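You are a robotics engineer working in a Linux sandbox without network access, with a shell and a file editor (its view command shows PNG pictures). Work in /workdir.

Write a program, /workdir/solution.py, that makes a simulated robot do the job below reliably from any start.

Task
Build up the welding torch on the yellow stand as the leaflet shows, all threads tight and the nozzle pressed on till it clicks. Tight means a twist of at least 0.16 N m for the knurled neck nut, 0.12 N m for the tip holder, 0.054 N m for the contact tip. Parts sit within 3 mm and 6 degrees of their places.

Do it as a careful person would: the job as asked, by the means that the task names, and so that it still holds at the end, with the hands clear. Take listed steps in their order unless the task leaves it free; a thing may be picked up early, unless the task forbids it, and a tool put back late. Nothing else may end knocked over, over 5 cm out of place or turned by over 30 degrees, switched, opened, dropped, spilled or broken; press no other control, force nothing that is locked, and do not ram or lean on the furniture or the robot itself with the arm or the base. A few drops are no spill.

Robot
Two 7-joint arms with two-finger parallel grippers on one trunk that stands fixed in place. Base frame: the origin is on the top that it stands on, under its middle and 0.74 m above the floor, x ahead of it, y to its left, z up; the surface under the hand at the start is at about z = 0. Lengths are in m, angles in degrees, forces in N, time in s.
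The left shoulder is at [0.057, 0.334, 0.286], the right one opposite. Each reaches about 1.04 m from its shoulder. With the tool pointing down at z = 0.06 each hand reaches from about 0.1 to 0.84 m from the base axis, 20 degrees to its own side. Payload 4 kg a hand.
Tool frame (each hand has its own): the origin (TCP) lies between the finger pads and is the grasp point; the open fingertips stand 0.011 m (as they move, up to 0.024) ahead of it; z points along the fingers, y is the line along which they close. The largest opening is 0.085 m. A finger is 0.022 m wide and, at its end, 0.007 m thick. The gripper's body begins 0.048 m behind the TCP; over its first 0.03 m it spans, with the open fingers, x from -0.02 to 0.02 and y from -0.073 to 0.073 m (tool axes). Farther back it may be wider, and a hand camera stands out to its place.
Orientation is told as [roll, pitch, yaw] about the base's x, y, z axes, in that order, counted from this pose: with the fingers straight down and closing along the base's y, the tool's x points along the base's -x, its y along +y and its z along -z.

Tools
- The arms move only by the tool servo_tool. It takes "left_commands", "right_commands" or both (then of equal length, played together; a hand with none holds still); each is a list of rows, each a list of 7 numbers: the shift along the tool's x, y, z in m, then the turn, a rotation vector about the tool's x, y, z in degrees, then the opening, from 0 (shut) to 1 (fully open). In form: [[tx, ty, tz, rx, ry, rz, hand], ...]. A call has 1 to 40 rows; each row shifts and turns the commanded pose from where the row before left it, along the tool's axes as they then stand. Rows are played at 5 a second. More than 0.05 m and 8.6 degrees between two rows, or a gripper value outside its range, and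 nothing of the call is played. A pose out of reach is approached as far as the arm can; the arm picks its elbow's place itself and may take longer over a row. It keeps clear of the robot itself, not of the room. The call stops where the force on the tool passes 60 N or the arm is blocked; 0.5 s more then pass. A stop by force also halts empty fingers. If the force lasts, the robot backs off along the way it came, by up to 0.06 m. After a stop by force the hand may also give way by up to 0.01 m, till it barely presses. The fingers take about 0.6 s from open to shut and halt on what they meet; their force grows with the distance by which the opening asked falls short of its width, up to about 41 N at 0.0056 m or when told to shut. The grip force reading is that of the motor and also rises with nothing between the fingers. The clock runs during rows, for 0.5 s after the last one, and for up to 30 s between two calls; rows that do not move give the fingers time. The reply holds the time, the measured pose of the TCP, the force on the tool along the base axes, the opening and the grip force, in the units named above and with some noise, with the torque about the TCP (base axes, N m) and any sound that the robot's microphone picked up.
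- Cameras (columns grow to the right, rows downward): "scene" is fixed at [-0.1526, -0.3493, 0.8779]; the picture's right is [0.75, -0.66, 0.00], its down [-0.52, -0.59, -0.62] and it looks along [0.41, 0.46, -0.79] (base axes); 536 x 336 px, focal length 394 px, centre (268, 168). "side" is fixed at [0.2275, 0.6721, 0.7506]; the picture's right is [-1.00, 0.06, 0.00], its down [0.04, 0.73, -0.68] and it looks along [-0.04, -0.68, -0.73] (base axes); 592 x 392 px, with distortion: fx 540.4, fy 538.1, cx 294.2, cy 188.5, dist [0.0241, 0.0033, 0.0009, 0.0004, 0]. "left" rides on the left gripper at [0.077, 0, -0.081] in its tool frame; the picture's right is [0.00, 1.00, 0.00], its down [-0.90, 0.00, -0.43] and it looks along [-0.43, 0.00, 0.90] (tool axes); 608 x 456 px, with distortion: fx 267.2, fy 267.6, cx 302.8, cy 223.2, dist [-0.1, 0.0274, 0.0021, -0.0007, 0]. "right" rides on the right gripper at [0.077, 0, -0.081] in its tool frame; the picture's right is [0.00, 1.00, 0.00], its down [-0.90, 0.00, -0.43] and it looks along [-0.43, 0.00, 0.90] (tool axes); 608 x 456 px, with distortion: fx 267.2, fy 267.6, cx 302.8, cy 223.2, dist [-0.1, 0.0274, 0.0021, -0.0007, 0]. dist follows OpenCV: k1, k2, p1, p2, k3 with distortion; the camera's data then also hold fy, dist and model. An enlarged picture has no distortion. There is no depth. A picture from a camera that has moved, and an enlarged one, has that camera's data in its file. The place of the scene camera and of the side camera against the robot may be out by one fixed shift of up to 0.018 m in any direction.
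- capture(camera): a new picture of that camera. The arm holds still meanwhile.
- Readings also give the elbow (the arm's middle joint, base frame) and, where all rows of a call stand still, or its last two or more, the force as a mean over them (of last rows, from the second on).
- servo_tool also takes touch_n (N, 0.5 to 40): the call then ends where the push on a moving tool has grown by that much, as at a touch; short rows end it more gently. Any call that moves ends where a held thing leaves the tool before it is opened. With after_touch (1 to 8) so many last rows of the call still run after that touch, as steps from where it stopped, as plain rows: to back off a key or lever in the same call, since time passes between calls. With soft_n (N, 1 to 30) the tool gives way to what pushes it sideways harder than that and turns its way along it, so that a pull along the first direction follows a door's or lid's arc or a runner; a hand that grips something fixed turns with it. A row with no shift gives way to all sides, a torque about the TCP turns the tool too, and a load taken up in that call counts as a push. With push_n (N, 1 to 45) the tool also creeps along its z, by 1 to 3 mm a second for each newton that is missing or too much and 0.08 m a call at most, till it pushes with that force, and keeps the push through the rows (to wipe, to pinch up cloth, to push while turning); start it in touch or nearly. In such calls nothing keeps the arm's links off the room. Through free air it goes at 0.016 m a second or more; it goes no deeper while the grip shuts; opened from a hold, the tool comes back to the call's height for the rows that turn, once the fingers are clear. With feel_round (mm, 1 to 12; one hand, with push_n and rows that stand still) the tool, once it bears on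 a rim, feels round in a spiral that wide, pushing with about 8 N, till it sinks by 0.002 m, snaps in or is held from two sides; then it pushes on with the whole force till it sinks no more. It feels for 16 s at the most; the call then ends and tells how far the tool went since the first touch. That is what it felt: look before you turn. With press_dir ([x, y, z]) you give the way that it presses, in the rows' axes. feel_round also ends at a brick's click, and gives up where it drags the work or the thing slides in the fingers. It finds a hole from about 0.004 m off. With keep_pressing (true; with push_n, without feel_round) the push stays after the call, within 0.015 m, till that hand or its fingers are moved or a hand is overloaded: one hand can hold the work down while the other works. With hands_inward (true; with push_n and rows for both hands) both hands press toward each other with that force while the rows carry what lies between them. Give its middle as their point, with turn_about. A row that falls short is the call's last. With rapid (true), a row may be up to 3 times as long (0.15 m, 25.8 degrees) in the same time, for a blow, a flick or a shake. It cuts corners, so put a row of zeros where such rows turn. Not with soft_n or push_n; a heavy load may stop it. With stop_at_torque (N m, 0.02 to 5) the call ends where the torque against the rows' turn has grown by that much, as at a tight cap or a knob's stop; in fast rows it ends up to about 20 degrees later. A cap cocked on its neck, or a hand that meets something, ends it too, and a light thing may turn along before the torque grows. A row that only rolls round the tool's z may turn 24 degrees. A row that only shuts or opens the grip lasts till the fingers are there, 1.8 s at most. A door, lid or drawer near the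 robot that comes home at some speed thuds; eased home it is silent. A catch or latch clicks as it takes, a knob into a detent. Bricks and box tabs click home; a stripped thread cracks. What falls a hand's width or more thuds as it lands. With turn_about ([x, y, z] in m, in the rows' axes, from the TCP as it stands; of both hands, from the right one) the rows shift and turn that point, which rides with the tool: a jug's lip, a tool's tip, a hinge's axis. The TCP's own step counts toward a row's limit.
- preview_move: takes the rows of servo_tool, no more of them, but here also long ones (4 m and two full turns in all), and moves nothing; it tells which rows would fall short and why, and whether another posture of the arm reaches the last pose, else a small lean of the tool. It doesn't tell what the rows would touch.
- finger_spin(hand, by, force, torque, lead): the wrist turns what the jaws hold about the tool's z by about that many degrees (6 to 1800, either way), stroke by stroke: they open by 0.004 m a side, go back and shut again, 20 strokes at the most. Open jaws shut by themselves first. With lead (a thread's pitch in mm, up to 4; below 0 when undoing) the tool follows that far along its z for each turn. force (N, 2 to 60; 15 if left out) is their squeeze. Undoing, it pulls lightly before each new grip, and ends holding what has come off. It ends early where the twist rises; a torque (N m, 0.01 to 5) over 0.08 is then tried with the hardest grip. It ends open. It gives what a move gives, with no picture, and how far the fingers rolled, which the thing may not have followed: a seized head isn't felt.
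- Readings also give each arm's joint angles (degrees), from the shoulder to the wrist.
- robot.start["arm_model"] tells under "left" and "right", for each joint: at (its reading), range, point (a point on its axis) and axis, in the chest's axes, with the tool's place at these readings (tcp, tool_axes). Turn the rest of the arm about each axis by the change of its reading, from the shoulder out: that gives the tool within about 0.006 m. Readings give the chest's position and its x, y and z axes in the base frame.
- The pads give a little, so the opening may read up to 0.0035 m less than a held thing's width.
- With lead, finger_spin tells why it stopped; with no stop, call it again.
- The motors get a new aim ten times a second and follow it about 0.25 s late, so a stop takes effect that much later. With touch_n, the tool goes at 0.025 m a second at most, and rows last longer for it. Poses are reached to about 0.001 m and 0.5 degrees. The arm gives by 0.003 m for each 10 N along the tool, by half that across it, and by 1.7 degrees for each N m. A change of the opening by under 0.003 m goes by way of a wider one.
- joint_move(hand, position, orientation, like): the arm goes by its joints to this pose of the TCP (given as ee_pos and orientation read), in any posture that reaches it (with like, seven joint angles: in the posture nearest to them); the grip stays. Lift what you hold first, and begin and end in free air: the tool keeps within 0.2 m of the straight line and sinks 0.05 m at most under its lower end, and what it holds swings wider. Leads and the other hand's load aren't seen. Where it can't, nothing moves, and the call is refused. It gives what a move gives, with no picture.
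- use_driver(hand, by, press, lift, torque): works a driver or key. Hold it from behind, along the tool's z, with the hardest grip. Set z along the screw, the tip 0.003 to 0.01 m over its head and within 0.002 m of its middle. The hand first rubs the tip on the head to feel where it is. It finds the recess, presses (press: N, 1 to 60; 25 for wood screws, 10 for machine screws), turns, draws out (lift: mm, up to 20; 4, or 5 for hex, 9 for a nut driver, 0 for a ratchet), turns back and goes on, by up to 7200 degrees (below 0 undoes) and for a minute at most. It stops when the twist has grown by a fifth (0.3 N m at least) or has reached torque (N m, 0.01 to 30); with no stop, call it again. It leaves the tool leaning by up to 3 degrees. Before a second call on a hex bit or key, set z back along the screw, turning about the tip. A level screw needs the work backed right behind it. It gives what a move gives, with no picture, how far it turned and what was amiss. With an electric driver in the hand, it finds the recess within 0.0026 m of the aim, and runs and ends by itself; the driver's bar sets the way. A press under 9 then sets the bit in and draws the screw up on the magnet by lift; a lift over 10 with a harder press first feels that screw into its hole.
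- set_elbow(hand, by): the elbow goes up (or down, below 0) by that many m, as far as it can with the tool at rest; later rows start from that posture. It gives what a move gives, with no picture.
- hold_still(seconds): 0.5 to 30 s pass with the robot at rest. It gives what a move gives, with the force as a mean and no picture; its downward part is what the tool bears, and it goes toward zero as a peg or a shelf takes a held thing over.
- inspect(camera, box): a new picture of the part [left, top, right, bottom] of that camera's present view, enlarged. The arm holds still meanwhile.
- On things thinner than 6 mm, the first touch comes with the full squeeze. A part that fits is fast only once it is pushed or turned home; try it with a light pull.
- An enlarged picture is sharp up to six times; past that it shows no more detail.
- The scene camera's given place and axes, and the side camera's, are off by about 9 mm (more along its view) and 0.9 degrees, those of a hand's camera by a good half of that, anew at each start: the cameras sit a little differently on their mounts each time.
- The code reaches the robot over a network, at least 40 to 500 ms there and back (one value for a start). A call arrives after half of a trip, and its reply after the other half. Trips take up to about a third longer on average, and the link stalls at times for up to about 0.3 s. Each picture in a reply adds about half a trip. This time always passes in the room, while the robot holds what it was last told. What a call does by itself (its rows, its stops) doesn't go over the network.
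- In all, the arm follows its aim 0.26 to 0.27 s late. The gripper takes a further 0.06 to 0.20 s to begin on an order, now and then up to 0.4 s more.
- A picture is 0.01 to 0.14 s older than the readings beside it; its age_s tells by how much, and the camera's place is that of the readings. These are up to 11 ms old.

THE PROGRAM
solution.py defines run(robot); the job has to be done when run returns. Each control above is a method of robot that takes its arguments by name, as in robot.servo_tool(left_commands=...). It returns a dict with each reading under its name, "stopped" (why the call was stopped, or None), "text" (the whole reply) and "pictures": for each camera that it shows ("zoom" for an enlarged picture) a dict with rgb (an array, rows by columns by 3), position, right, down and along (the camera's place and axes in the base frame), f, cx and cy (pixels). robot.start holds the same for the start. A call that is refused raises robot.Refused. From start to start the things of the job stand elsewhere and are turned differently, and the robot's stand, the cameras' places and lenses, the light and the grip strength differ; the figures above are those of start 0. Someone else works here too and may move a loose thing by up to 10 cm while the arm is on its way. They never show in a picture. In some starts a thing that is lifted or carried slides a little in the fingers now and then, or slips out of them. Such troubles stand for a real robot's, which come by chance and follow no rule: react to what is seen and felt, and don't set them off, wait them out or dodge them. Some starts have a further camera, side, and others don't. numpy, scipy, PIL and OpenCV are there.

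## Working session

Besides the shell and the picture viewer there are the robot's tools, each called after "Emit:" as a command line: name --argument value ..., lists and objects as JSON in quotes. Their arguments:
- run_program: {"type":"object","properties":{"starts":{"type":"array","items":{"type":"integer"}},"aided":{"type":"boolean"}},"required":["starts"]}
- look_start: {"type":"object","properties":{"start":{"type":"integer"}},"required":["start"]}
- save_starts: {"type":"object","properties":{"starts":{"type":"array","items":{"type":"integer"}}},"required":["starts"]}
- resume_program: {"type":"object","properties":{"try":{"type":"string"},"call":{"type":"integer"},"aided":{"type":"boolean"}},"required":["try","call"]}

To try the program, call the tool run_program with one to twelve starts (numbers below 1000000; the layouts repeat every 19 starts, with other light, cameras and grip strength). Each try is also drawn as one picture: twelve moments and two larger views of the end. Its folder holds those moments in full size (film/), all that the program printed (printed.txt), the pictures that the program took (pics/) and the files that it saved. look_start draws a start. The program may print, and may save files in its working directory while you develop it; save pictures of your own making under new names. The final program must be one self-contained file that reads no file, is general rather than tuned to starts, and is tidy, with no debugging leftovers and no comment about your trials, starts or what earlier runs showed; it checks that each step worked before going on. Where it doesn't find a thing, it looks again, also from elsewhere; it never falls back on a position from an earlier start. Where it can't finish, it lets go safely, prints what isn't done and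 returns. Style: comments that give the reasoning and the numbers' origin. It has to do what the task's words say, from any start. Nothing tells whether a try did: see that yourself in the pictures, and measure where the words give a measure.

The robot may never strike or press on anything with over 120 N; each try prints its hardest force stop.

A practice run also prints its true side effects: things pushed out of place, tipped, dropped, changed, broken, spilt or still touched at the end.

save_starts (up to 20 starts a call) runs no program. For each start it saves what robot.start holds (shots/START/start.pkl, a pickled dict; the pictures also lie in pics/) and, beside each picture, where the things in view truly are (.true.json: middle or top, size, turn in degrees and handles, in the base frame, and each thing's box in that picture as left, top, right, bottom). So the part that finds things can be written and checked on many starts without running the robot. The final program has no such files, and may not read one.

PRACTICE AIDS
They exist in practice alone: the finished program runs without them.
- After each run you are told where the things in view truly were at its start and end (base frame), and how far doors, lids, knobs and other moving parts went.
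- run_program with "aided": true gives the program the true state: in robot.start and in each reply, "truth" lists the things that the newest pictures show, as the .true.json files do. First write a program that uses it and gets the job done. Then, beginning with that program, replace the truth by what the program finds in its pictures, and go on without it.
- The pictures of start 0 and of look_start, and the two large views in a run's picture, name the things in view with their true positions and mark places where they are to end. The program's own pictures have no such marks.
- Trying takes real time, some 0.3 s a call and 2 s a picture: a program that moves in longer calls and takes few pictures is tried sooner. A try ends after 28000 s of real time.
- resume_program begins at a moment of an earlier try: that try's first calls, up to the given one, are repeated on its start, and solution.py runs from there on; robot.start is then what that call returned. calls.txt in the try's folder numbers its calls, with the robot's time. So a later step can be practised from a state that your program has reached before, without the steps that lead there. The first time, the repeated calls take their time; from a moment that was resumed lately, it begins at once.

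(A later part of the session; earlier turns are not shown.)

```bash
cd /workdir/dev; cat src/40_body* src/50_arm* src/60_bench*
```

```text
# ---------------------------------------------------------------- the robot's body
# Links are those of robot.start["arm_model"]; outlines were measured in pictures of the robot.

UPPER_ARM, FOREARM, HAND = 0.4208, 0.3143, 0.3096
SHOULDERS = {"left": np.array([0.06, 0.33, 0.2858]), "right": np.array([0.06, -0.33, 0.2858])}
SIGHT = Pose((0.077, 0, -0.081)).turned("y", -25.5).turned("z", 90)   # a hand camera, on its tool

# A posture has the elbow straight up, which leaves six angles: azimuth, shoulder, elbow,
# forearm roll, wrist and hand roll. These bounds keep clear of the joints' ends and of the
# stretched elbow and wrist, where the robot would swing its elbow aside.
LOWEST = np.array([-140, -45, 22, -140, 14, -155])
HIGHEST = np.array([140, 110, 140, 140, 111, 155])

UPPER_ARM_SHAPE = Shape([lathe((62, -50), (62, 470), sides=12)], spacing=25)
FOREARM_SHAPE = Shape([lathe((58, -45), (50, 355), sides=12)], spacing=25)
WRIST_SHAPE = Shape([lathe((39, -105), (39, -240), sides=12), lathe((39, -240), (52, -345), sides=12),
                     slab(12, 18, -126, -84) + (-44, 0, 0),      # cable box
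                     slab(24, 46, -174, -143) + (56, 0, 0)],     # the arm's own sensor head
                    spacing=10)
PALM = prism(14, (-18, -49), (18, -49), (44, -87), (38, -105), (-38, -105), (-44, -87))
CAMERA_SHAPE = Shape([np.vstack([slab(19, 22, -112, -73) + (81, 0, 0), slab(2, 15, -135, -110) + (38, 0, 0)])],
                     spacing=10)
ARM_BASE_SHAPE = Shape([lathe((56, 0), (56, 240), sides=12), lathe((66, 225), (66, 340), sides=12)], spacing=15)
POLE = Solid(Shape([lathe((52, 0), (52, 40), (40, 85), sides=12), slab(92, 30, 80, 112) + (-22, 0, 0),
                    np.vstack([ring(24, 110, 12), ring(30, 1100, 12) + (-260, 0, 0)])], spacing=15))
ARM_BASES = {name: Solid(ARM_BASE_SHAPE, Pose(at * (1, 1, 0))) for name, at in SHOULDERS.items()}
TRUNK = [POLE, *ARM_BASES.values()]


def fingertips(opening):
    """How far the fingertips stand ahead of the TCP; they swing on links of 57 mm."""
    return np.sqrt(0.0571 ** 2 - (opening / 2 - 0.0049) ** 2) - 0.0325


@cache
def gripper(opening_mm):
    """The shapes of the fingers and of their links with the palm, in the tool frame."""
    y, z = opening_mm / 2, fingertips(opening_mm * MM) / MM
    fingers = [prism(11, (y, z), (y + 7, z), (y + 7, z - 38), (y, z - 38)),
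               prism(7.5, (y + 7, z - 6), (y + 13.5, z - 7), (y + 13.5, z - 38), (y + 7, z - 38))]
    links = [prism(14, (y + 2, z - 38), (y + 15, z - 38), (y + 32, z - 47), (73, -80), (70, -92), (8, -90)),
             prism(20, (y + 2, z - 60), (y + 15, z - 60), (21, -87), (8, -87))]
    fingers, links = ([body * (1, side, 1) for body in bodies for side in (1, -1)]
                      for bodies in (fingers, links))
    return Shape(fingers, spacing=3), Shape(links + [PALM], spacing=6)


def forward(shoulder, posture):
    """The elbow's place and the tool's pose in a posture."""
    upper = Pose(shoulder).turned("z", posture[0]).turned("y", posture[1])
    fore = Pose(upper(UP * UPPER_ARM), upper.R).turned("y", posture[2])
    hand = Pose(fore(UP * FOREARM), fore.R).turned("z", posture[3]).turned("y", posture[4])
    return fore.p, Pose(hand(UP * HAND), hand.R).turned("z", posture[5] + 180)


def inverse(shoulder, tool):
    """The posture that puts the tool there (bounds aside), or None if it is too far."""
    wrist = tool(-UP * HAND) - shoulder
    bend = (wrist @ wrist - UPPER_ARM ** 2 - FOREARM ** 2) / (2 * UPPER_ARM * FOREARM)
    if abs(bend) >= 1:
        return None
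    elbow = np.arccos(bend)
    raised = np.arctan2(FOREARM * np.sin(elbow), UPPER_ARM + FOREARM * bend)
    arm = [heading(wrist), slope(wrist) - np.degrees(raised), np.degrees(elbow)]
    R = (turn("z", arm[0]) @ turn("y", arm[1] + arm[2])).T @ tool.R
    return np.array(arm + [heading(R[:, 2]), slope(R[:, 2]), heading(R[2] * (1, -1, 0))])


def link(shape, start, end):
    return Solid(shape, Pose(start).turned("z", heading(end - start)).turned("y", slope(end - start)))


def hand_shapes(opening):
    return [*gripper(round(opening / MM)), WRIST_SHAPE, CAMERA_SHAPE]


def limbs(shoulder, elbow, tool, opening):
    """The solids of an arm: fingers, links, wrist, camera, forearm and upper arm."""
    return [Solid(shape, tool) for shape in hand_shapes(opening)] + [
        link(FOREARM_SHAPE, elbow, tool(-UP * HAND)), link(UPPER_ARM_SHAPE, shoulder, elbow)]



# ---------------------------------------------------------------- the arms

WIDEST = 0.085
# Lengths of a row. A stop takes effect 0.26 s late and the arm gives 1 mm for 2 N, so a touch
# comes out about 13 N harder than asked when wary, and 4 N harder when feeling.
BRISK, WARY, FEELING = 0.035, 0.005, 0.0015
ROW_TURN = 8.4
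DRAWN_IN = [-10, 85, 0, 85]     # from shoulder to wrist: the hand is 0.5 m high, near its base


class HandCamera(Camera):
    """Its place follows from the tool's; that in its pictures differs from it by up to 2 mm."""

    def __init__(self, robot, arm):
        self.arm = arm
        super().__init__(robot, arm.name)

    def told(self):
        return self.arm.tool @ SIGHT


class Arm:
    """An arm's readings and moves; load is the solid that it holds, in the tool frame."""

    def __init__(self, robot, name):
        self.robot, self.name, self.shoulder = robot, name, SHOULDERS[name]
        self.side = 1 if name == "right" else -1
        # The lookout has its camera high over the bench; it waits there or farther aside.
        self.lookout = self.aside = np.r_[8 * self.side, DRAWN_IN, 0]
        self.opening, self.load = WIDEST, None
        self.read(robot.start)
        self.camera = HandCamera(robot, self)

    def read(self, reply):
        def own(key):
            return np.array(reply[f"{self.name}_{key}"])

        turned = Rotation.from_euler("xyz", own("orientation"), degrees=True).as_matrix()
        self.tool = Pose(own("ee_pos"), turned @ FINGERS_DOWN)
        self.elbow, self.width, self.heard = own("elbow"), float(own("width")), reply.get("heard") or ""
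        self.force, self.torque = own("wrist_force"), own("torque")
        return reply["stopped"]

    @property
    def solids(self):
        return limbs(self.shoulder, self.elbow, self.tool, self.width)

    def holds(self, band):
        return abs(self.width - band.width) < 3.5 * MM   # so much the pads may give

    def twist(self, point):
        """The torque on the tool about the vertical through that point."""
        return (self.torque + np.cross(self.tool.p - point, self.force))[2]

    def is_at(self, pose, distance=0.005, degrees=3):
        way = self.tool.inv() @ pose
        return norm(way.p) < distance and norm(rotvec(way.R)) < np.radians(degrees)

    def follow(self, poses, step=BRISK, opening=None, **stops):
        """Sets the fingers if asked, then goes through the poses; tells if a stop ended that.

        The rows count from the measured pose, so each move mends the error of the one before.
        """
        ways = [] if opening is None else [Pose()]
        self.opening = self.opening if opening is None else opening
        for a, b in itertools.pairwise([self.tool, *poses]):
            count = int(max(norm(b.p - a.p) / step, np.degrees(norm(rotvec(a.R.T @ b.R))) / ROW_TURN))
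            stations = [a.toward(b, share) for share in np.linspace(0, 1, count + 2)]
            ways += [c.inv() @ d for c, d in itertools.pairwise(stations)]
        ways.append(Pose())   # lets the arm settle
        rows = [np.r_[way.p, np.degrees(rotvec(way.R)), self.opening / WIDEST] for way in ways]
        for some in np.array_split(rows, math.ceil(len(rows) / 40)):
            stopped = self.read(self.robot.servo_tool(**{f"{self.name}_commands": some.tolist()}, **stops))
            if self.load and self.width < 3 * MM:
                self.load = None
                raise Trouble("it slipped out of the fingers")
            if self.load and "thud" in self.heard:
                raise Trouble("something else was heard to fall")
            if stopped and not stops:
                raise Trouble(f"the {self.name} arm was stopped: {stopped}")
            if stopped:
                return True
        return False

    def go(self, poses, step=BRISK, opening=None, **stops):
        """Like follow, but the tool has to get there."""
        if self.follow(poses, step, opening, **stops):
            raise Trouble(f"the {self.name} hand touched something on its way")
        # Half a degree of error at the start of a long way puts its end some millimetres off.
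        if not self.is_at(poses[-1]) and self.is_at(poses[-1], 0.03, 15):
            self.follow(poses[-1:], WARY, touch_n=4)
        if not self.is_at(poses[-1]):
            raise Trouble(f"the {self.name} hand fell short of its aim")

    def set_fingers(self, opening):
        self.follow([], opening=opening)

    def push(self, force):
        """Pushes straight down and gives way to the sides, so that a chamfer can guide the load."""
        self.follow([self.tool] * 9, push_n=force, soft_n=1, press_dir=(-UP @ self.tool.R).tolist())

    def rise(self, height):
        """Straight up, slowly while the fingers are among things."""
        self.follow([self.tool.moved(UP * height * share ** 2) for share in np.linspace(0.15, 1, 7)])

    def mind_elbow(self):
        """Raises the elbow again where it has drifted aside, since all plans have it up."""
        posture = inverse(self.shoulder, self.tool)
        if posture is not None and norm(self.elbow - forward(self.shoulder, posture)[0]) > 0.15:
            self.read(self.robot.set_elbow(hand=self.name, by=0.3))

    def is_in(self, posture):
        return self.is_at(forward(self.shoulder, posture)[1])

    def assume(self, posture):
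        """Goes to a posture in free air by the joints, which ends any winding of the arm."""
        tool = forward(self.shoulder, posture)[1]
        joints = np.insert(posture * [self.side, 1, 1, -self.side, 1, -self.side], 2, 0)
        orientation = Rotation.from_matrix(tool.R @ FINGERS_DOWN).as_euler("xyz", degrees=True)
        for _ in range(3):
            try:
                self.read(self.robot.joint_move(hand=self.name, position=tool.p.tolist(),
                                                orientation=orientation.tolist(), like=joints.tolist()))
            except self.robot.Refused:
                self.read(self.robot.set_elbow(hand=self.name, by=0.3))
            if self.is_at(tool):
                return
        raise Trouble(f"the {self.name} arm cannot be drawn in")


# ---------------------------------------------------------------- finding things

BORNE_OUT = 0.55    # the merit above which a fit is believed
EXPECTED = 0.42     # the same where the part is expected; an empty place scores under 0.25
NEAR = 0.015        # how far from its known place a thing may show before it counts as moved


def slide(part):
    """How far a part can slide in the fingers and still be held."""
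    return float(np.clip(0.65 * part.shape.high[2], 0.014, 0.043))


def best_fit(views, thing, guesses, *play, key=lambda found: found.merit):
    """The best of the fits that these guesses lead to."""
    found = max((fit(views, thing, pose, *play) for pose in guesses), key=key)
    view = max(views, key=lambda view: slope(found.pose.inv()(view.pose.p)))
    if thing.plug and slope(found.pose.inv()(view.pose.p)) > 28:   # from nearer its axis the collar hides it
        # The plug is fitted by itself, or a small error of place would pass for a large turn.
        plugs = [fit([view], thing.plug, found.pose @ spin, (2, 2, 2, 0, 0, 20), found.pose.R)
                 for spin in thing.plug.rests]
        found.pose = Pose(found.pose.p, max(plugs, key=lambda plug: plug.form).pose.R)
    return found


def locate(views, part, expected, guesses, *play):
    """The best fit from these guesses, with a slight leaning toward the expected pose.

    In the hand's shade colours are not to be trusted, so the form alone counts.
    """
    return best_fit(views, part, guesses, *play, key=lambda found: found.form - 3 * norm(found.pose.p - expected.p))


def heights(part, pose, low, high):
    """The pose at heights from low to high above its own, close enough for a fit to bridge."""
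    step = 2 * part.grain
    return [pose.moved(UP * step * k) for k in range(round(low / step), round(high / step) + 1)]


def parallax(point, eye, other):
    """The sine of the angle between two lines of sight to the point."""
    return norm(np.cross(unit(eye - point), unit(other - point)))


class Bench:
    """What is known of the bench and the things on it, and the looking that keeps it true."""

    def __init__(self, robot, arms):
        self.arms = arms
        self.fixed = [Camera(robot, name) for name in ("scene", "side") if name in robot.start["pictures"]]
        self.cameras = [arm.camera for arm in arms] + self.fixed
        self.stand, self.leaflet, self.block = make_stand(), make_leaflet(), make_block()
        self.parts = make_parts()
        self.outline = np.zeros((0, 2), np.float32)   # of the bench top, as far as it was seen

    def solids(self, but=None):
        """Everything but the arms."""
        things = [self.stand, self.leaflet, self.block, *self.parts]
        return TRUNK + [thing.solid for thing in things if thing.pose and thing is not but]

    def wall(self):
        """The wall rises from the edge of the bench that the stand's side pipe points to."""
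        edge = ((self.outline - self.stand.pose.p[:2]) @ self.stand.pose.R[:2, 1]).max()
        return Solid(WALL_SHAPE, self.stand.pose @ Pose((0, edge, 0)))

    def inland(self, point):
        """How far inside the bench's edges the point lies."""
        return cv2.pointPolygonTest(self.outline, point[:2].tolist(), True)

    def ground(self, points):
        """The points let down on the bench, or on the plate or the block under them."""
        points = points * (1, 1, 0)
        for thing in (self.stand, self.block):
            if thing.pose:
                points[thing.solid.distance(points + UP * MM) < 0, 2] = thing.shape.bodies[0][:, 2].max()
        return points

    def on_torch(self, height):
        return self.stand.pose.moved(UP * height)

    def torch(self):
        """The stand and the parts that are on it."""
        return [self.stand] + [part for part in self.parts if part.pose
                               and norm((part.pose.p - self.stand.pose.p)[:2]) < 0.012]

    def screens(self, camera, thing):
        """What may hide the thing from the camera."""
        arms = [solid for arm in self.arms for solid in arm.solids]
        eye = camera.told().p
        return self.solids(but=thing) + [solid for solid in arms if solid.distance(eye) > 0.01]

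    def overlook(self, camera):
        """A whole picture; the large green areas in it add to the known bench top."""
        view = camera.capture()
        green = view.coloured(GREEN) & ~view.outline(self.screens(camera, None))
        green = cv2.morphologyEx(np.uint8(green), cv2.MORPH_OPEN, np.ones((7, 7)))
        for contour in cv2.findContours(green, cv2.RETR_EXTERNAL, cv2.CHAIN_APPROX_SIMPLE)[0]:
            if cv2.contourArea(contour) > 0.03 * green.size:
                corners = np.vstack([self.outline, view.on_level(contour, 0)[:, :2]])
                self.outline = cv2.convexHull(np.float32(corners))[:, 0]
        return view

    def look(self, camera, thing, point, doubt):
        """An enlarged picture of the thing, whose middle is within doubt of the point; or None."""
        box = camera.window(point, thing.shape.radius + doubt)
        if box is None:
            return None
        view = camera.zoom(box)
        view.screens = [solid for solid in self.screens(camera, thing) if view.outline([solid]).any()]
        return view

    def recognise(self, view, thing, point, doubt):
        """The thing's pose, if the view shows it resting within doubt of the point."""
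        def merit(found):
            return found.merit if self.has_room(thing, found.pose) else 0

        if view is None:
            return None
        offsets, groups = point * (1, 1, 0) + lattice(doubt, thing.grain), [thing.rests]
        if isinstance(thing, Part):
            offsets, groups = self.ground(offsets), groups + thing.falls
        guesses = [pose for poses in groups for pose in sweep([view], thing, poses, offsets)[:3]]
        # A part that has no room to lie as it seems to may lean on what is in its way.
        for pose in [pose for pose in guesses if 45 < slope(pose.axis) < 135 and not self.has_room(thing, pose)]:
            if leaning := self.propped(thing, pose, view.pose.p):
                guesses += sweep([view], thing, leaning, lattice(NEAR, thing.grain))[:3]
        found = best_fit([view], thing, guesses, ON_THE_GROUND if view.camera.calibrated else SEEMINGLY, key=merit)
        # A neck that stands at a slot stands in it, which one view can hardly tell by itself.
        for slot in self.slots(point, doubt) if thing.plug else []:
            sunk = fit([view], thing, sweep([view], thing, [slot], lattice(NEAR, thing.grain))[0])
            if sunk.merit > max(BORNE_OUT, merit(found) - 0.15):
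                return Pose(sunk.pose.p, slot.R)
        return found.pose if merit(found) > BORNE_OUT else None

    def has_room(self, thing, pose, gap=-4 * MM):
        """Whether a part at that pose keeps this gap to stand, block and leaflet."""
        return not isinstance(thing, Part) or all(
            other.solid.gap(Solid(thing.shape, pose), 0.01) > gap
            for other in (self.stand, self.block, self.leaflet) if other.pose)

    def propped(self, part, pose, eye):
        """Poses that look like this one from the eye, with one end down and the other propped up."""
        ray, found = pose(part.shape.middle) - eye, []
        for yaw, tilt in itertools.product((-10, -5, 0, 5, 10), range(36, 145, 2)):
            rest = Pose().turned("z", heading(pose.axis) + yaw) @ tipped(part.shape, tilt, 1)[0]
            rest = rest.moved((eye + ray * (rest(part.shape.middle) - eye)[2] / ray[2]) * (1, 1, 0))
            corners = rest(part.shape.corners)
            rest = rest.moved(UP * self.ground(corners[corners[:, 2] < MM])[:, 2].max())
            if self.has_room(part, rest, -3 * MM) and not self.has_room(part, rest.moved(UP * 3 * MM), 2.9 * MM):
                found.append(rest)
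        return found

    def slots(self, point, doubt):
        """Where the neck can be in the block: either end may have the slot, 14 mm deep."""
        poses = [self.block.pose @ Pose((x, 0, 0.01)) for x in (-0.03, 0.03) if self.block.pose]
        return [pose for pose in poses if norm((pose.p - point)[:2]) < doubt + NEAR]

    def spot(self, camera, thing, point, doubt):
        """Looks for the thing near the point, and notes its pose if it is there."""
        pose = self.recognise(self.look(camera, thing, point, doubt), thing, point, doubt)
        thing.pose = pose or thing.pose
        return pose is not None

    def find(self, thing, views):
        """Looks for the thing where these whole pictures show its colour, or anything strange."""
        thing.pose, leads = None, []
        for view in views:
            view.screens = self.screens(view.camera, thing)
            known = cv2.dilate(np.uint8(view.outline(view.screens)), np.ones((5, 5))) > 0
            for mask, cost in ((view.coloured(thing.colour), 0), (~view.coloured(GREEN), 3)):
                leads += [(cost + misfit, view.camera, point, thing.shape.radius + 0.008)
                          for misfit, point in view.patches(mask & ~known, thing.shape)
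                          if cost + misfit < 5.5 and self.inland(point) > -0.02]
            if thing.plug and self.block.pose and view.shows(self.block.pose([UP * 0.03])).all():
                leads.append((0, view.camera, self.block.pose(UP * 0.065), 0.02))
        # Near cameras come first, and none looks twice at the same place.
        leads.sort(key=lambda lead: lead[0] + 3 * norm(lead[1].told().p - lead[2]))
        tried = []
        for _, camera, point, doubt in leads:
            if len(tried) < 10 and not any(camera is c and norm(point - p) < doubt / 2 for c, p in tried):
                tried.append((camera, point))
                if self.spot(camera, thing, point, doubt):
                    return True
        return False

    def refind(self, thing, views):
        """Like find, but what is not found is still kept clear of where it was."""
        before, found = thing.pose, self.find(thing, views)
        thing.pose = thing.pose or before
        return found

    def watchers(self, thing, pose):
        """The cameras that would see the thing at that pose, and how well."""
        merits = {camera: camera.outlook(Solid(thing.shape, pose), self.screens(camera, thing))
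                  for camera in self.cameras}
        return {camera: merit for camera, merit in merits.items() if merit > 0}

    def second_sight(self, arm, tool):
        """How much another camera would add to the hand's own view of its load, with the tool there."""
        screens = [Solid(shape, tool) for shape in hand_shapes(arm.width)] + self.solids()
        load = Solid(arm.load.shape, tool @ arm.load.pose)
        return max((camera.outlook(load, screens) * parallax(load.pose.p, tool(SIGHT.p), camera.told().p)
                    for camera in self.cameras if camera is not arm.camera), default=0)

    def close_ups(self, part, pose, doubt):
        """Enlarged pictures of a part off the ground: the best, and the one that adds most to it."""
        merits, views = self.watchers(part, pose), []
        while merits and len(views) < 2:
            best = max(merits, key=merits.get)
            views.append(self.look(best, part, pose(part.shape.middle), doubt))
            merits = {camera: merit * parallax(pose.p, best.told().p, camera.told().p)
                      for camera, merit in merits.items() if camera is not best}
        return views

    def measure_held(self, arm, part, knocked=False):
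        """Notes how the part sits between the pads now."""
        pose = arm.tool @ arm.load.pose
        if not (views := self.close_ups(part, pose, slide(part))):
            return
        # Its weight can only draw it straight down, which even one camera tells.
        pads = Pose(pose(part.shape.middle)).turned("z", heading(arm.tool.R[:, 1]) - 90)
        guesses = heights(part, pose, -slide(part), 0.006)
        found = locate(views, part, pose, guesses, (0.3, 0.3, 5, 0.1, 0, 0), pads.R)
        if parallax(pads.p, views[0].pose.p, views[-1].pose.p) > 0.4:
            # A knock may also shift or pivot it; without one, that has to show clearly.
            poses = [pads.turned("y", pivot) @ pads.inv() @ pose for pivot in range(-30, 31, 3)]
            guesses = sweep(views, part, poses, lattice(slide(part), part.grain, pads.R[:, 0], UP))[:6]
            free = locate(views, part, pose, guesses + [found.pose], (3, 0.3, 3, 0.1, 8, 0), pads.R)
            if free.form > found.form + (0.02 if knocked else 0.09):
                found = free
        if found.form > EXPECTED:
            arm.load = Solid(part.shape, arm.tool.inv() @ found.pose)

    def measure_on_torch(self, part, pose):
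        """Looks for the part at that pose on the torch, or caught somewhat higher, or cocked."""
        if not (views := self.close_ups(part, pose, 0.03)):
            return None
        found = locate(views, part, pose, heights(part, pose, -0.008, 0.03), (1, 1, 5, 1, 1, 5))
        if found.form < BORNE_OUT:
            cocked = [pose.turned("z", way).turned("y", tilt).turned("z", -way)
                      for tilt in (6, 12) for way in range(0, 360, 30)]
            guesses = sweep(views, part, cocked, np.outer(np.arange(-0.004, 0.03, part.grain), UP))
            found = locate(views, part, pose, guesses[:4] + [found.pose], (1, 1, 5, 1, 1, 5))
        return found.pose if found.form > EXPECTED else None
```

```bash
cd /workdir/dev; cat src/70_plan*
```

```text
# ---------------------------------------------------------------- planning

# The gaps that fingers, links, wrist, camera, forearm, upper arm and load (as it is, and after a
# slide) need, and those that leave no doubt. They grow with how loosely each place is known.
NEEDED = np.array([1.2, 4, 5, 5, 15, 15, 0, -12]) * MM
WANTED = np.array([4.5, 20, 20, 20, 50, 50, 5, 0]) * MM
ON_THE_WAY = 0.02   # added for brisk moves, which cut corners
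GAPE = 0.01         # how much wider than a part the fingers open


def cheapest(trials):
    """The least cost and its trial's result. A trial is a generator that yields its costs.

    Only the trial that is cheapest so far, or nearly, is carried on, so most are hardly begun.
    """
    heap = [(0, number, trial) for number, trial in enumerate(trials)]
    while heap:
        cost, number, trial = heapq.heappop(heap)
        try:
            cost += next(trial)
            while heap and cost < heap[0][0] * 1.2:
                cost += next(trial)
        except StopIteration as end:
            return cost, end.value
        if cost < np.inf:
            heapq.heappush(heap, (cost, number, trial))
    return np.inf, None


@cache
def grips(part, band):
    """The ways to hold the part across its y axis, as costs and tool poses in its frame."""
    tip, palm, found = fingertips(band.width), Shape([PALM], spacing=6), []
    pad = np.array([(x, 0, z) for x in (-0.011, 0.011) for z in (tip - 0.038, tip)])
    axis = np.outer(np.arange(band.low, band.high, 0.25 * MM), UP)
    # The pad may reach past the band's lower end where the part has nothing thicker.
    overhangs = (-15, -7) if band == part.band and 2 * part.shape.high[0] < band.width + MM else ()
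    for lean, above, beyond in itertools.product(range(-130, 131, 10), (*overhangs, 0, 2, 5, 9, 13, 22, 32, 48),
                                                 (3.5, 7, 11, 14, 17)):
        # The pad ends so many mm above the band's lower end, and so many beyond the part's axis.
        R = FINGERS_DOWN @ turn("y", lean)
        ahead, corners = 1 if lean <= 0 else -1, pad @ R.T
        grip = Pose([ahead * (beyond * MM - (ahead * corners[:, 0]).max()), 0,
                     band.low + above * MM - corners[:, 2].min()], R)
        # The pad has to bear on a good length of the part even if the hand is 2 mm off.
        lines = grip.inv()(axis + np.array([[[-2 * MM, 0, 0]], [[2 * MM, 0, 0]]]))
        borne = np.all((lines > pad[0]) & (lines < pad[-1]) | [False, True, False], axis=2)
        length = borne.sum(axis=1).min() * 0.25 * MM
        gap = min(Solid(shape, grip).gap(Solid(part.shape), 0.02) for shape in (palm, CAMERA_SHAPE))
        if length >= 3 * MM and gap > 0.008:
            off_centre = abs(lines[borne][:, 0].mean()) / 0.011
            found.append((0.3 + (lean / 30) ** 2 + np.log(min(band.high - band.low, 0.04) / length)
                          + 0.5 * off_centre + max(0.01 * above, -0.2 * above), grip))
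    return found


class Room:
    """The room that one arm has while the other waits aside; one thing may be left out."""

    def __init__(self, arm, bench, but=None):
        other = next(each for each in bench.arms if each is not arm)
        waiting = limbs(other.shoulder, *forward(other.shoulder, other.aside), other.opening)
        self.arm, self.obstacles = arm, bench.solids(but) + waiting + [bench.wall()]
        self.lows, self.highs = np.array([(solid.low, solid.high) for solid in self.obstacles]).swapaxes(0, 1)
        self.own_base = np.array([solid is ARM_BASES[arm.name] for solid in self.obstacles])
        # Till some part is found, the hand keeps above the tallest: the neck in its block.
        self.floor = 0 if any(part.pose for part in bench.parts) else 0.125
        self.now = inverse(arm.shoulder, arm.tool)

    def posture(self, tool):
        posture = inverse(self.arm.shoulder, tool)
        if posture is not None and np.all((posture > LOWEST) & (posture < HIGHEST)):
            return posture
        return None

    def strain(self, posture, opening, load=None, spare=0):
        """0 for an easy posture, about 1 for each limit that it comes near, infinite past one."""
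        if posture is None:
            return np.inf
        slack = np.minimum(posture - LOWEST, HIGHEST - posture)
        cost = np.sum(np.clip(1 - slack / 12, 0, 1) ** 2)
        elbow, tool = forward(self.arm.shoulder, posture)
        solids = limbs(self.arm.shoulder, elbow, tool, opening)
        if load:
            drops = (0, slide(load)) if spare >= ON_THE_WAY else (0,)
            solids += [Solid(load.shape, (tool @ load.pose).moved(-UP * drop)) for drop in drops]
        for solid, needed, wanted in zip(solids, NEEDED + spare, WANTED + spare):
            gap = min(wanted, solid.pose(solid.shape.corners)[:, 2].min() - self.floor)
            near = np.all((self.lows < solid.high + gap) & (self.highs > solid.low - gap), axis=1)
            if solid.shape is UPPER_ARM_SHAPE:
                near &= ~self.own_base
            for index in np.flatnonzero(near):
                gap = solid.gap(self.obstacles[index], gap) if gap >= needed else gap
            if gap < needed:
                return np.inf
            cost += ((wanted - gap) / (wanted - needed)) ** 2
        return cost

    def visit(self, tool, opening, lift):
        """A trial of coming straight down to that pose from lift above it."""
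        posture = self.posture(tool)
        yield np.inf if posture is None else 0.05 + norm(posture - self.now) / 600
        yield self.strain(posture, opening)
        heights = np.arange(lift, 0, -0.012)
        for height in heights:
            yield self.strain(self.posture(tool.moved(UP * height)), opening) / len(heights)
        return tool

    def stations(self, a, b, pace=1):
        """Postures from a to b, a row apart."""
        start, end = (forward(self.arm.shoulder, posture)[1] for posture in (a, b))
        count = int(max(norm(end.p - start.p) / (0.8 * BRISK), norm(b - a) / 7) / pace)
        return np.linspace(a, b, count + 2)[1:]

    def is_free(self, a, b, spare):
        return all(self.strain(posture, self.arm.opening, self.arm.load, spare) < np.inf
                   for posture in self.stations(a, b))

    def headroom(self, tool):
        """How far the arm reaches straight up from that pose."""
        heights = np.arange(0, 0.3, 0.02)
        return next((h for h in heights if self.posture(tool.moved(UP * (h + 0.02))) is None), 0.3)

    def ladder(self, tool):
        """Ever freer postures over that pose: straight up as far as it goes, then drawn in."""
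        rungs = [inverse(self.arm.shoulder, tool)]
        for height in np.arange(0.04, 0.33, 0.04):
            posture = self.posture(tool.moved(UP * height))
            if posture is None or not self.is_free(rungs[-1], posture, 0):
                break
            rungs.append(posture)
        drawn_in = np.r_[rungs[-1][0], DRAWN_IN, rungs[-1][5]]
        for posture in np.linspace(rungs[-1], drawn_in, 5)[1:]:
            if not self.is_free(rungs[-1], posture, ON_THE_WAY / 4):
                break
            rungs.append(posture)
        return rungs

    def route(self, tool):
        """The poses on the way to that one: up one ladder, across by the joints, down another."""
        up, down = self.ladder(self.arm.tool), self.ladder(tool)
        for spare, pace in ((ON_THE_WAY, 1), (ON_THE_WAY / 3, 0.5), (0, 0.3)):
            starts, ends = ([k for k, rung in enumerate(rungs) if self.is_free(rung, rung, spare)]
                            for rungs in (up, down))
            for i, j in sorted(itertools.product(starts, ends), key=sum):
                if self.is_free(up[i], down[j], spare):
                    # Each corner is named twice, for a pause that keeps it from being cut.
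                    corners = up[:i + 1] + [up[i], down[j]] + down[j::-1]
                    return [forward(self.arm.shoulder, posture)[1] for a, b in itertools.pairwise(corners)
                            for posture in self.stations(a, b, pace)]
        raise Trouble(f"there is no free way for the {self.arm.name} arm")

    def viewpoint(self, point, distance, bearing, slant):
        """A pose whose camera looks at the point, from about that bearing and slant; or None."""
        def trial(turned, slanted):
            yield 0.1 + (abs(turned) + abs(slanted)) / 60
            R = turn("z", bearing + turned) @ FINGERS_DOWN @ turn("y", slope(SIGHT.axis) - slant - slanted)
            tool = Pose(point - R @ SIGHT(UP * distance), R)
            yield self.strain(self.posture(tool), self.arm.opening, spare=ON_THE_WAY)
            return tool

        return cheapest(itertools.starmap(trial, itertools.product(range(-30, 31, 15), range(-30, 31, 10))))[1]


def clearance(part):
    """How far over its place on the ground a part, or the hand that comes for it, is clear."""
    return part.shape.high[2] + 0.025


# Ways to take a part, for ever tighter spots: the step between the rolls that are tried, the gape,
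# and the angles at which the fingers may come askew (closing, they set a loose part straight).
MANNERS = [(15, GAPE, (0,)), (5, GAPE / 2, (0,)), (7.5, GAPE / 2, (-12, 12, -24, 24, -36, 36))]


def plan_pick(rooms, part, places, shunned):
    """Arm, tool pose, opening and place, to take the part to the first possible place; or None."""
    level, waist = heading(part.pose.R[2].round(3)), Pose(part.waist)   # so rolled, the fingers close level

    @cache
    def putting(room, place, grip, roll):
        return cheapest(room.visit(pose.turned("z", roll) @ grip, part.band.width + GAPE, place.lift)
                        for pose in place.poses)[0]

    @cache
    def frame(roll, skew):
        return part.pose.turned("z", roll) @ waist.turned("x", skew) @ waist.inv()

    def reaching(room, tool, opening):
        # A grip within 30 degrees of one that went wrong costs extra.
        yield 0.01 + 3 * sum(np.sum(tool.R * R) > 2.73 for arm, R in shunned if arm is room.arm)
        yield from room.visit(tool, opening, clearance(part))
        return room.arm, tool, opening

    @cache
    def taking(room, grip, rolls, gape, skew):
        opening = part.band.width + gape + 0.016 * math.radians(abs(skew))
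        return cheapest(reaching(room, frame(roll, skew) @ grip, opening)
                        for roll in rolls if frame(roll, skew).R[2] @ grip.axis < 0.01)

    def trial(room, place, cost, grip, rolls, gape, skew):
        yield cost + abs(skew) / 3
        cost, choice = taking(room, grip, rolls, gape, skew)
        yield cost
        yield putting(room, place, grip, rolls[0] if part.plug else 0)
        return (*choice, place)

    for (step, gape, skews), place in itertools.product(MANNERS[:2] if part.plug else MANNERS, places):
        # The roll at which it is taken matters for the putting only if the part is keyed.
        rolls = tuple(level + np.arange(0, 360, step))
        options = itertools.product(rooms, grips(part, part.band), zip(rolls) if part.plug else [rolls], skews)
        if choice := cheapest(trial(room, place, *grip, some, gape, skew) for room, grip, some, skew in options)[1]:
            return choice
    return None


def plan_roll(rooms, part, stroke):
    """Arm and tool poses for shut fingers to roll a lying part toward more room; or None."""
    waist = part.pose(part.waist)
    top = waist + UP * (part.band.width / 2 + 2 * MM)

    def trial(room, side, flip, lean):
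        way = unit(np.cross(part.pose.axis, UP)) * side * stroke
        moved = Solid(part.shape, part.pose.moved(way / 2))
        gain = sum(solid.gap(moved, 0.05) - solid.gap(part.solid, 0.05) for solid in room.obstacles)
        yield 0.1 + (lean / 30) ** 2 + (10 if gain < 0 else 0) + way @ unit(waist - room.arm.shoulder)
        R = turn("z", heading(way) + flip) @ turn("x", lean) @ FINGERS_DOWN
        # The lowest edge of the fingertips is level, and runs along the way.
        edge = min((R @ (0, y, fingertips(0)) for y in (0, -0.007, 0.007)), key=lambda p: round(p[2], 4))
        tools = [Pose(top - edge, R), Pose(top - edge + way, R)]
        for tool in tools:
            yield from room.visit(tool, 0, clearance(part))
        return room.arm, *tools

    return cheapest(itertools.starmap(trial, itertools.product(rooms, (1, -1), (0, 180), range(-50, 51, 10))))[1]


def plan_shift(rooms, block, way):
    """Arm and tool pose to hold the block across, and to move it by that way; or None."""
    width, moved = 2 * block.shape.high[1], Solid(block.shape, block.pose.moved(way))

    def trial(room, along, flip, lean):
        yield 0.1 + (lean / 30) ** 2 + abs(along) / 0.04
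        yield 0 if all(solid.gap(moved, 0.01) > 0.005 for solid in room.obstacles) else np.inf
        tips = block.pose @ Pose((along, 0, 0.01), turn("z", flip) @ FINGERS_DOWN @ turn("y", lean))
        tool = tips @ Pose(-UP * fingertips(width))
        for each in (tool, tool.moved(way)):
            yield from room.visit(each, width + GAPE, clearance(block))
        return room.arm, tool

    options = itertools.product(rooms, np.linspace(-0.04, 0.04, 5), (0, 180), range(-40, 41, 10))
    return cheapest(itertools.starmap(trial, options))[1]


def plan_strokes(rooms, part, lift):
    """The arm, the tool pose at which a stroke begins, and the arc that it can turn clockwise."""
    band = part.flats or part.band
    opening = band.width + GAPE
    stride = 4 if part.flats else 1   # strokes go in steps of 15 degrees, or from flat to flat

    def trial(room, cost, grip):
        yield cost + 1
        tools = [part.pose.turned("z", 30 - 15 * step) @ grip for step in range(24)]
        postures = [room.posture(tool) for tool in tools] * 2
        strains = [room.strain(posture, opening) for posture in postures[:24]] * 2

        def stroke(first, steps):
            span = slice(first, first + steps + 1)
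            yield 20 / steps - 0.9 + max(strains[span])
            # Where a joint has to turn much faster than the tool, the elbow swings aside.
            yield np.inf if np.abs(np.diff(postures[span], axis=0)).max() > 24 else 0
            yield from (0 if each < np.inf else each for each in room.visit(tools[first], opening, lift))
            return room.arm, tools[first], 15 * steps

        cost, choice = cheapest(itertools.starmap(stroke, itertools.product(
            range(0, 24, stride), range(8 if part.flats else 3, 21, stride))))
        yield cost
        return choice

    return cheapest(trial(room, *grip) for room in rooms for grip in grips(part, band))[1]
```

```bash
cd /workdir/dev; sed -n 1,330p src/80_job*
```

```text
# ---------------------------------------------------------------- the job

ATTEMPTS = 10       # for each part
ALOFT = 0.38        # a move by the joints may sink 0.05 m, and the leaflet is 0.265 m high
TORQUE_NOISE = 0.02  # the scatter of a single reading, which the robot does not average


def pecks(part, count):
    """Offsets (shift, turn) at which to try a part that catches, the likeliest first.

    The chamfers forgive about 1.2 mm and the neck's socket 3 degrees, which the aim may just miss.
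    """
    shifts = np.vstack([[0, 0, 0], ring(1.5, 0, 6), ring(2.8, 0, 10)]) * MM
    offsets = itertools.product(shifts, range(-16, 17, 4) if part.plug else [0])
    ranked = sorted(offsets, key=lambda each: math.hypot(norm(each[0]) / MM, each[1] / 4))
    return ranked[:3 * count if part.plug else count]


def feel_down(arm, part, goal, offsets):
    """Lowers the part by touch; where it catches, it is lifted and tried at the next offset."""
    def foot():
        return arm.tool(arm.load.pose.p)[2]

    def is_down():
        return foot() < part.rest + part.slack

    def hover(pose, height):
        tool = pose.moved(UP * (height + 2.5 * MM - pose.p[2])) @ arm.load.pose.inv()
        arm.follow([arm.tool.moved(UP * (tool.p[2] - arm.tool.p[2])), tool], FEELING)

    def touch():
        arm.follow([arm.tool.moved(UP * (part.rest - 7 * MM - foot()))], FEELING, touch_n=2.5)
        return foot()

    if arm.follow([goal.moved(UP * (part.rim + 8 * MM - part.rest)) @ arm.load.pose.inv()], WARY, touch_n=3):
        return False
    caught, untried = part.rim + 3 * MM, list(offsets)
    if part.slack < 2 * MM:
        # No picture tells so small a drop, so the rim is felt first, 3 mm beside the hole.
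        hover(goal.moved(arm.tool.R[:, 1] * 3 * MM), caught)
        error, caught = touch() - part.rim, part.rim
        if abs(error) > 3 * MM:
            return False
        arm.load = Solid(part.shape, arm.load.pose @ Pose(-UP * error))
    while untried and not is_down():
        shift, spin = untried.pop(0)
        hover(goal.moved(shift).turned("z", spin), caught)
        touch()
        if not is_down():
            arm.push(7)
        if foot() < min(caught, part.rim) - 4 * MM:   # past one narrow place, which has centred it
            goal, untried = arm.tool @ arm.load.pose, list(offsets)
        caught = foot()
    return is_down() and foot() > part.rest - 4 * MM   # any lower, it is beside the torch


def is_tight(twists, torque):
    """Whether the last three or more readings exceed the torque by more than noise explains."""
    excess = np.minimum((np.array(twists[::-1]) - torque) / TORQUE_NOISE, 3)   # no one spike decides
    return any(excess[:count].sum() > 3 * count ** 0.5 for count in range(3, len(twists) + 1))


@dataclass(eq=False)
class Place:
    """Where a part can be put."""

    poses: list     # those that it may have there
    lift: float     # from how far above it comes straight down
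    slack: float    # how far short of it the part may be let go


class Job:
    def __init__(self, robot):
        self.robot = robot
        self.arms = [Arm(robot, "left"), Arm(robot, "right")]
        self.bench = Bench(robot, self.arms)
        self.undone = list(self.bench.parts)
        # The arms and tool axes with which the present part was last tried, and went wrong.
        self.tried, self.shunned = [], []
        self.handled, self.block_shifted = self.undone[0], False

    def build(self):
        for last in (False, False, True):
            try:
                self.survey()
                break
            except Trouble as trouble:
                if last:
                    raise
                print(f"Looking round once more: {trouble}.")
        for part in self.bench.parts:
            self.mount(part)
            self.undone.remove(part)
            print(f"The {part.name} is on.")

    # ------------------------------------------------------------ getting about

    def rooms(self, but=None):
        return [Room(arm, self.bench, but) for arm in self.arms]

    def draw_in(self, arm, posture):
        if arm.tool.p[2] < ALOFT - 0.01:
            route = Room(arm, self.bench).route(forward(arm.shoulder, posture)[1])
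            arm.follow(itertools.takewhile(lambda tool: tool.p[2] < ALOFT + BRISK, route))
        if not arm.is_in(posture):
            arm.assume(posture)
        if arm.opening < WIDEST and not arm.load:   # open fingers hide the least from the camera
            arm.set_fingers(WIDEST)

    def park(self, but=None):
        for arm in self.arms:
            if arm is not but:
                self.draw_in(arm, arm.aside)

    def overlook(self):
        """Whole pictures from all cameras, with the arms at their lookouts."""
        for arm in sorted(self.arms, key=lambda arm: arm.is_in(arm.aside)):
            self.draw_in(arm, arm.lookout)
        return [self.bench.overlook(camera) for camera in self.bench.cameras]

    def travel(self, arm, tool):
        if arm.is_at(tool, 0.02, 20):
            arm.go([tool], WARY)
            return
        self.park(but=arm)
        arm.mind_elbow()
        arm.go(Room(arm, self.bench).route(tool))

    # ------------------------------------------------------------ looking

    def survey(self):
        bench = self.bench
        for camera in bench.cameras:
            camera.mount, camera.calibrated = Pose(), False
        for arm in self.arms:
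            inward = unit((arm.shoulder - arm.tool.p) * (1, 1, 0))
            arm.follow([arm.tool.moved((UP + inward) * max(0.0, ALOFT - arm.tool.p[2]))])
        for azimuth in (8, 25):
            for arm in self.arms:
                arm.lookout[0] = azimuth * arm.side
            views = self.overlook()
            if bench.find(bench.leaflet, views) and bench.find(bench.stand, views):
                break
        else:
            raise Trouble("the stand and the leaflet are not both to be seen")
        for thing in (bench.stand, bench.leaflet):
            thing.pose = thing.pose.upright(0)
        # Only its side pipe tells the stand's back, which is toward the leaflet, from its front.
        if bench.stand.pose.inv()(bench.leaflet.middle)[1] < 0:
            bench.stand.pose = bench.stand.pose.turned("z", 180)
        for arm in self.arms:
            outward = np.r_[-60 * arm.side, DRAWN_IN, 0]
            if Room(arm, bench).is_free(arm.lookout, outward, ON_THE_WAY):
                arm.aside = outward
        self.calibrate()
        views = self.overlook()
        bench.refind(bench.leaflet, views)
        # Large things come first, so that no piece of one is taken for a small one.
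        loose = sorted([bench.block, *bench.parts], key=lambda thing: -np.ptp(thing.shape.box, 0).prod())
        for thing in loose:
            bench.find(thing, views)
        for thing in loose:
            if not thing.pose:
                self.search(thing, bench.stand.pose.p)

    def calibrate(self):
        """Fits the stand's place and the cameras' mounts to pictures from all round it."""
        bench, stand = self.bench, self.bench.stand

        def sightings(camera):
            if view := bench.look(camera, stand, stand.middle, 0.015):
                guess = sweep([view], stand, [stand.pose], lattice(0.06, stand.grain))[0]
                found = fit([view], stand, fit([view], stand, guess, SEEMINGLY).pose, SEEMINGLY)
                if found.merit > BORNE_OUT:
                    return found.seen
            return []

        seen = sightings(self.arms[0].camera) + sightings(self.arms[1].camera)
        for arm in self.arms:
            room = Room(arm, bench)
            tools = [room.viewpoint(stand.middle, distance, bearing, slant) for distance, bearing, slant
                     in ((0.24, 0, 20), (0.28, 90, 45), (0.24, 180, 20), (0.28, 270, 45))]
            for tool in sorted(filter(None, tools), key=lambda tool: room.posture(tool)[5]):
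                self.travel(arm, tool)
                seen += sightings(arm.camera)
            self.park()
        if len(seen) < 4:
            raise Trouble("the stand does not show well from close by")
        stand.pose, miss = reconcile(seen, stand.pose, ON_THE_GROUND)
        if miss > MM:
            raise Trouble("the pictures of the stand do not agree")
        for camera in bench.fixed:
            if seen := sightings(camera):
                reconcile(seen, stand.pose, np.zeros(6))
        bench.cameras = [camera for camera in bench.cameras if camera.calibrated]

    def search(self, thing, lost_at):
        """Looks for the thing from ever more places, beginning near where it was lost."""
        bench = self.bench
        for views in self.prospects(lost_at):
            if thing is not bench.block and len(views) > 1:
                bench.refind(bench.block, views)
            if bench.find(thing, views):
                return True
            # On the stand or the block, a part is masked out with them.
            for cover, view in itertools.product((bench.stand, bench.block), views[:2]):
                if (isinstance(thing, Part) and cover.pose and view.camera in bench.watchers(cover, cover.pose)
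                        and bench.spot(view.camera, thing, cover.pose(UP * 0.02), 0.08)):
                    return True
        return False

    def prospects(self, near):
        """Whole pictures: from the lookouts, then from all over the bench."""
        bench = self.bench
        yield self.overlook()
        points = [point for point in near * (1, 1, 0) + lattice(0.9, 0.3) if bench.inland(point) > 0]
        for point in sorted(points, key=lambda point: norm(point - near)):
            for arm in self.arms:
                tool = Room(arm, bench).viewpoint(point, 0.45, heading(arm.shoulder - point), 10)
                if tool:
                    self.travel(arm, tool)
                    yield [bench.overlook(arm.camera)]

    def look_round(self, arm, part):
        """Measures the part's neighbours, then the part; tells if that was seen in its place."""
        bench = self.bench
        for thing in (bench.block, *self.undone):
            if (thing.pose and thing is not part and thing.solid.distance(part.middle) < 0.1
                    and arm.camera in bench.watchers(thing, thing.pose)
                    and not bench.spot(arm.camera, thing, thing.middle, NEAR)):
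                bench.refind(thing, [bench.overlook(arm.camera)])
        return bench.spot(arm.camera, part, part.middle, NEAR)

    def look_again(self, part):
        """Finds the part anew, first from above its place; tells if it was still about there."""
        middle = part.middle
        for arm in sorted(self.arms, key=lambda arm: arm.is_in(arm.aside)):
            if tool := Room(arm, self.bench).viewpoint(middle, 0.28, heading(arm.shoulder - middle), 10):
                self.travel(arm, tool)
                if self.look_round(arm, part) or self.bench.refind(part, [self.bench.overlook(arm.camera)]):
                    break
        else:
            if not self.search(part, middle):
                raise Trouble("it is nowhere to be seen")
        return norm(part.middle - middle) < NEAR

    # ------------------------------------------------------------ taking and putting

    def mount(self, part):
        """Brings the part to the torch and makes it fast; after a mishap it begins again."""
        self.shunned, lost_at, mishap, in_vain = [], self.bench.stand.pose.p, False, 0
        for _ in range(ATTEMPTS):
            try:
                if mishap:
                    self.take_stock(part)
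                    mishap = False
                if not (part.pose or self.search(part, lost_at)):
                    break
                # What twice would not go fast is not sitting right, and is set on anew.
                if not self.is_on(part) or in_vain == 2:
                    in_vain = 0
                    self.move(part, self.torch_place(part))
                if self.is_on(part):
                    in_vain += 1
                    if part.pitch or part.snaps:
                        self.fasten(part)
                    return
            except (Trouble, self.robot.Refused) as trouble:
                print(f"The {part.name}: {trouble}.")
                self.tried, self.shunned, mishap = [], self.shunned + self.tried, True
                lost_at = min((arm.tool.p for arm in self.arms), key=lambda p: p[2])
        else:
            raise Trouble(f"the {part.name} will not go on")
        raise Trouble(f"the {part.name} is nowhere to be seen")

    def take_stock(self, part):
        """Sees what a mishap has left on the torch, and puts back a loose part that came off."""
        self.let_go()
        self.find_on_torch(part)
        for under, over in itertools.pairwise(self.bench.parts):
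            if over is part and not under.pitch and part not in self.bench.torch():
                self.find_on_torch(under)
                if not self.is_on(under):
                    self.mount(under)

    def torch_place(self, part):
        top = max(thing.solid.high[2] for thing in self.bench.torch() if thing is not part)
        poses = [self.bench.on_torch(part.rest).turned("z", yaw)
                 for yaw in range(0, 360, 180 if part.plug else 15)]
        return Place(poses, top - part.rest + 0.014 + slide(part), part.slack)

    def bench_place(self, part, tilt):
        """Free spots in easy reach, where the part can stand or lie while the grip is changed."""
        solids = self.bench.solids(but=part)

        def freedom(point):
            room = min(self.bench.inland(point), *(solid.distance(point + UP * 0.005) for solid in solids))
            return min(room, 0.12) - 0.1 * norm(point - (0.45, 0, 0))

        spots = sorted(lattice(0.35, 0.07) + (0.45, 0, 0), key=freedom)[-3:]
        rests = [rest.turned("z", roll) for rest in tipped(part.shape, tilt)[::3] for roll in (0, 180)]
        return Place([rest.moved(spot) for spot in spots for rest in rests], clearance(part), 0.01)

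    def is_on(self, part):
        return (part in self.bench.torch() and slope(part.pose.axis) < 8
                and part.seat - 0.004 < part.pose.p[2] < part.rest + 0.004)

    def find_on_torch(self, part):
        """A part that left the fingers over the torch may well have stayed on it, or on its rim."""
        bench = self.bench
        was_there = part in bench.torch()
        if was_there or not part.pose:
            pose = part.pose if was_there else bench.on_torch(part.rest)
            part.pose = bench.measure_on_torch(part, pose)
            if not part.pose:
                self.park()
                part.pose = bench.measure_on_torch(part, pose) or bench.measure_on_torch(part, bench.on_torch(part.rim))

    def move(self, part, *torch):
        """Takes the part to the torch or else to a free spot, from where another grip may do."""
        places = [*torch, self.bench_place(part, 0), self.bench_place(part, part.tilts[0])]
        arm, tool, opening, place = self.approach(part, places)
        self.take(arm, part, tool, opening)
        if place in torch:
            self.set_on(arm, part, place)
        else:
            self.set_down(arm, part, [place])

    def approach(self, part, places):
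```

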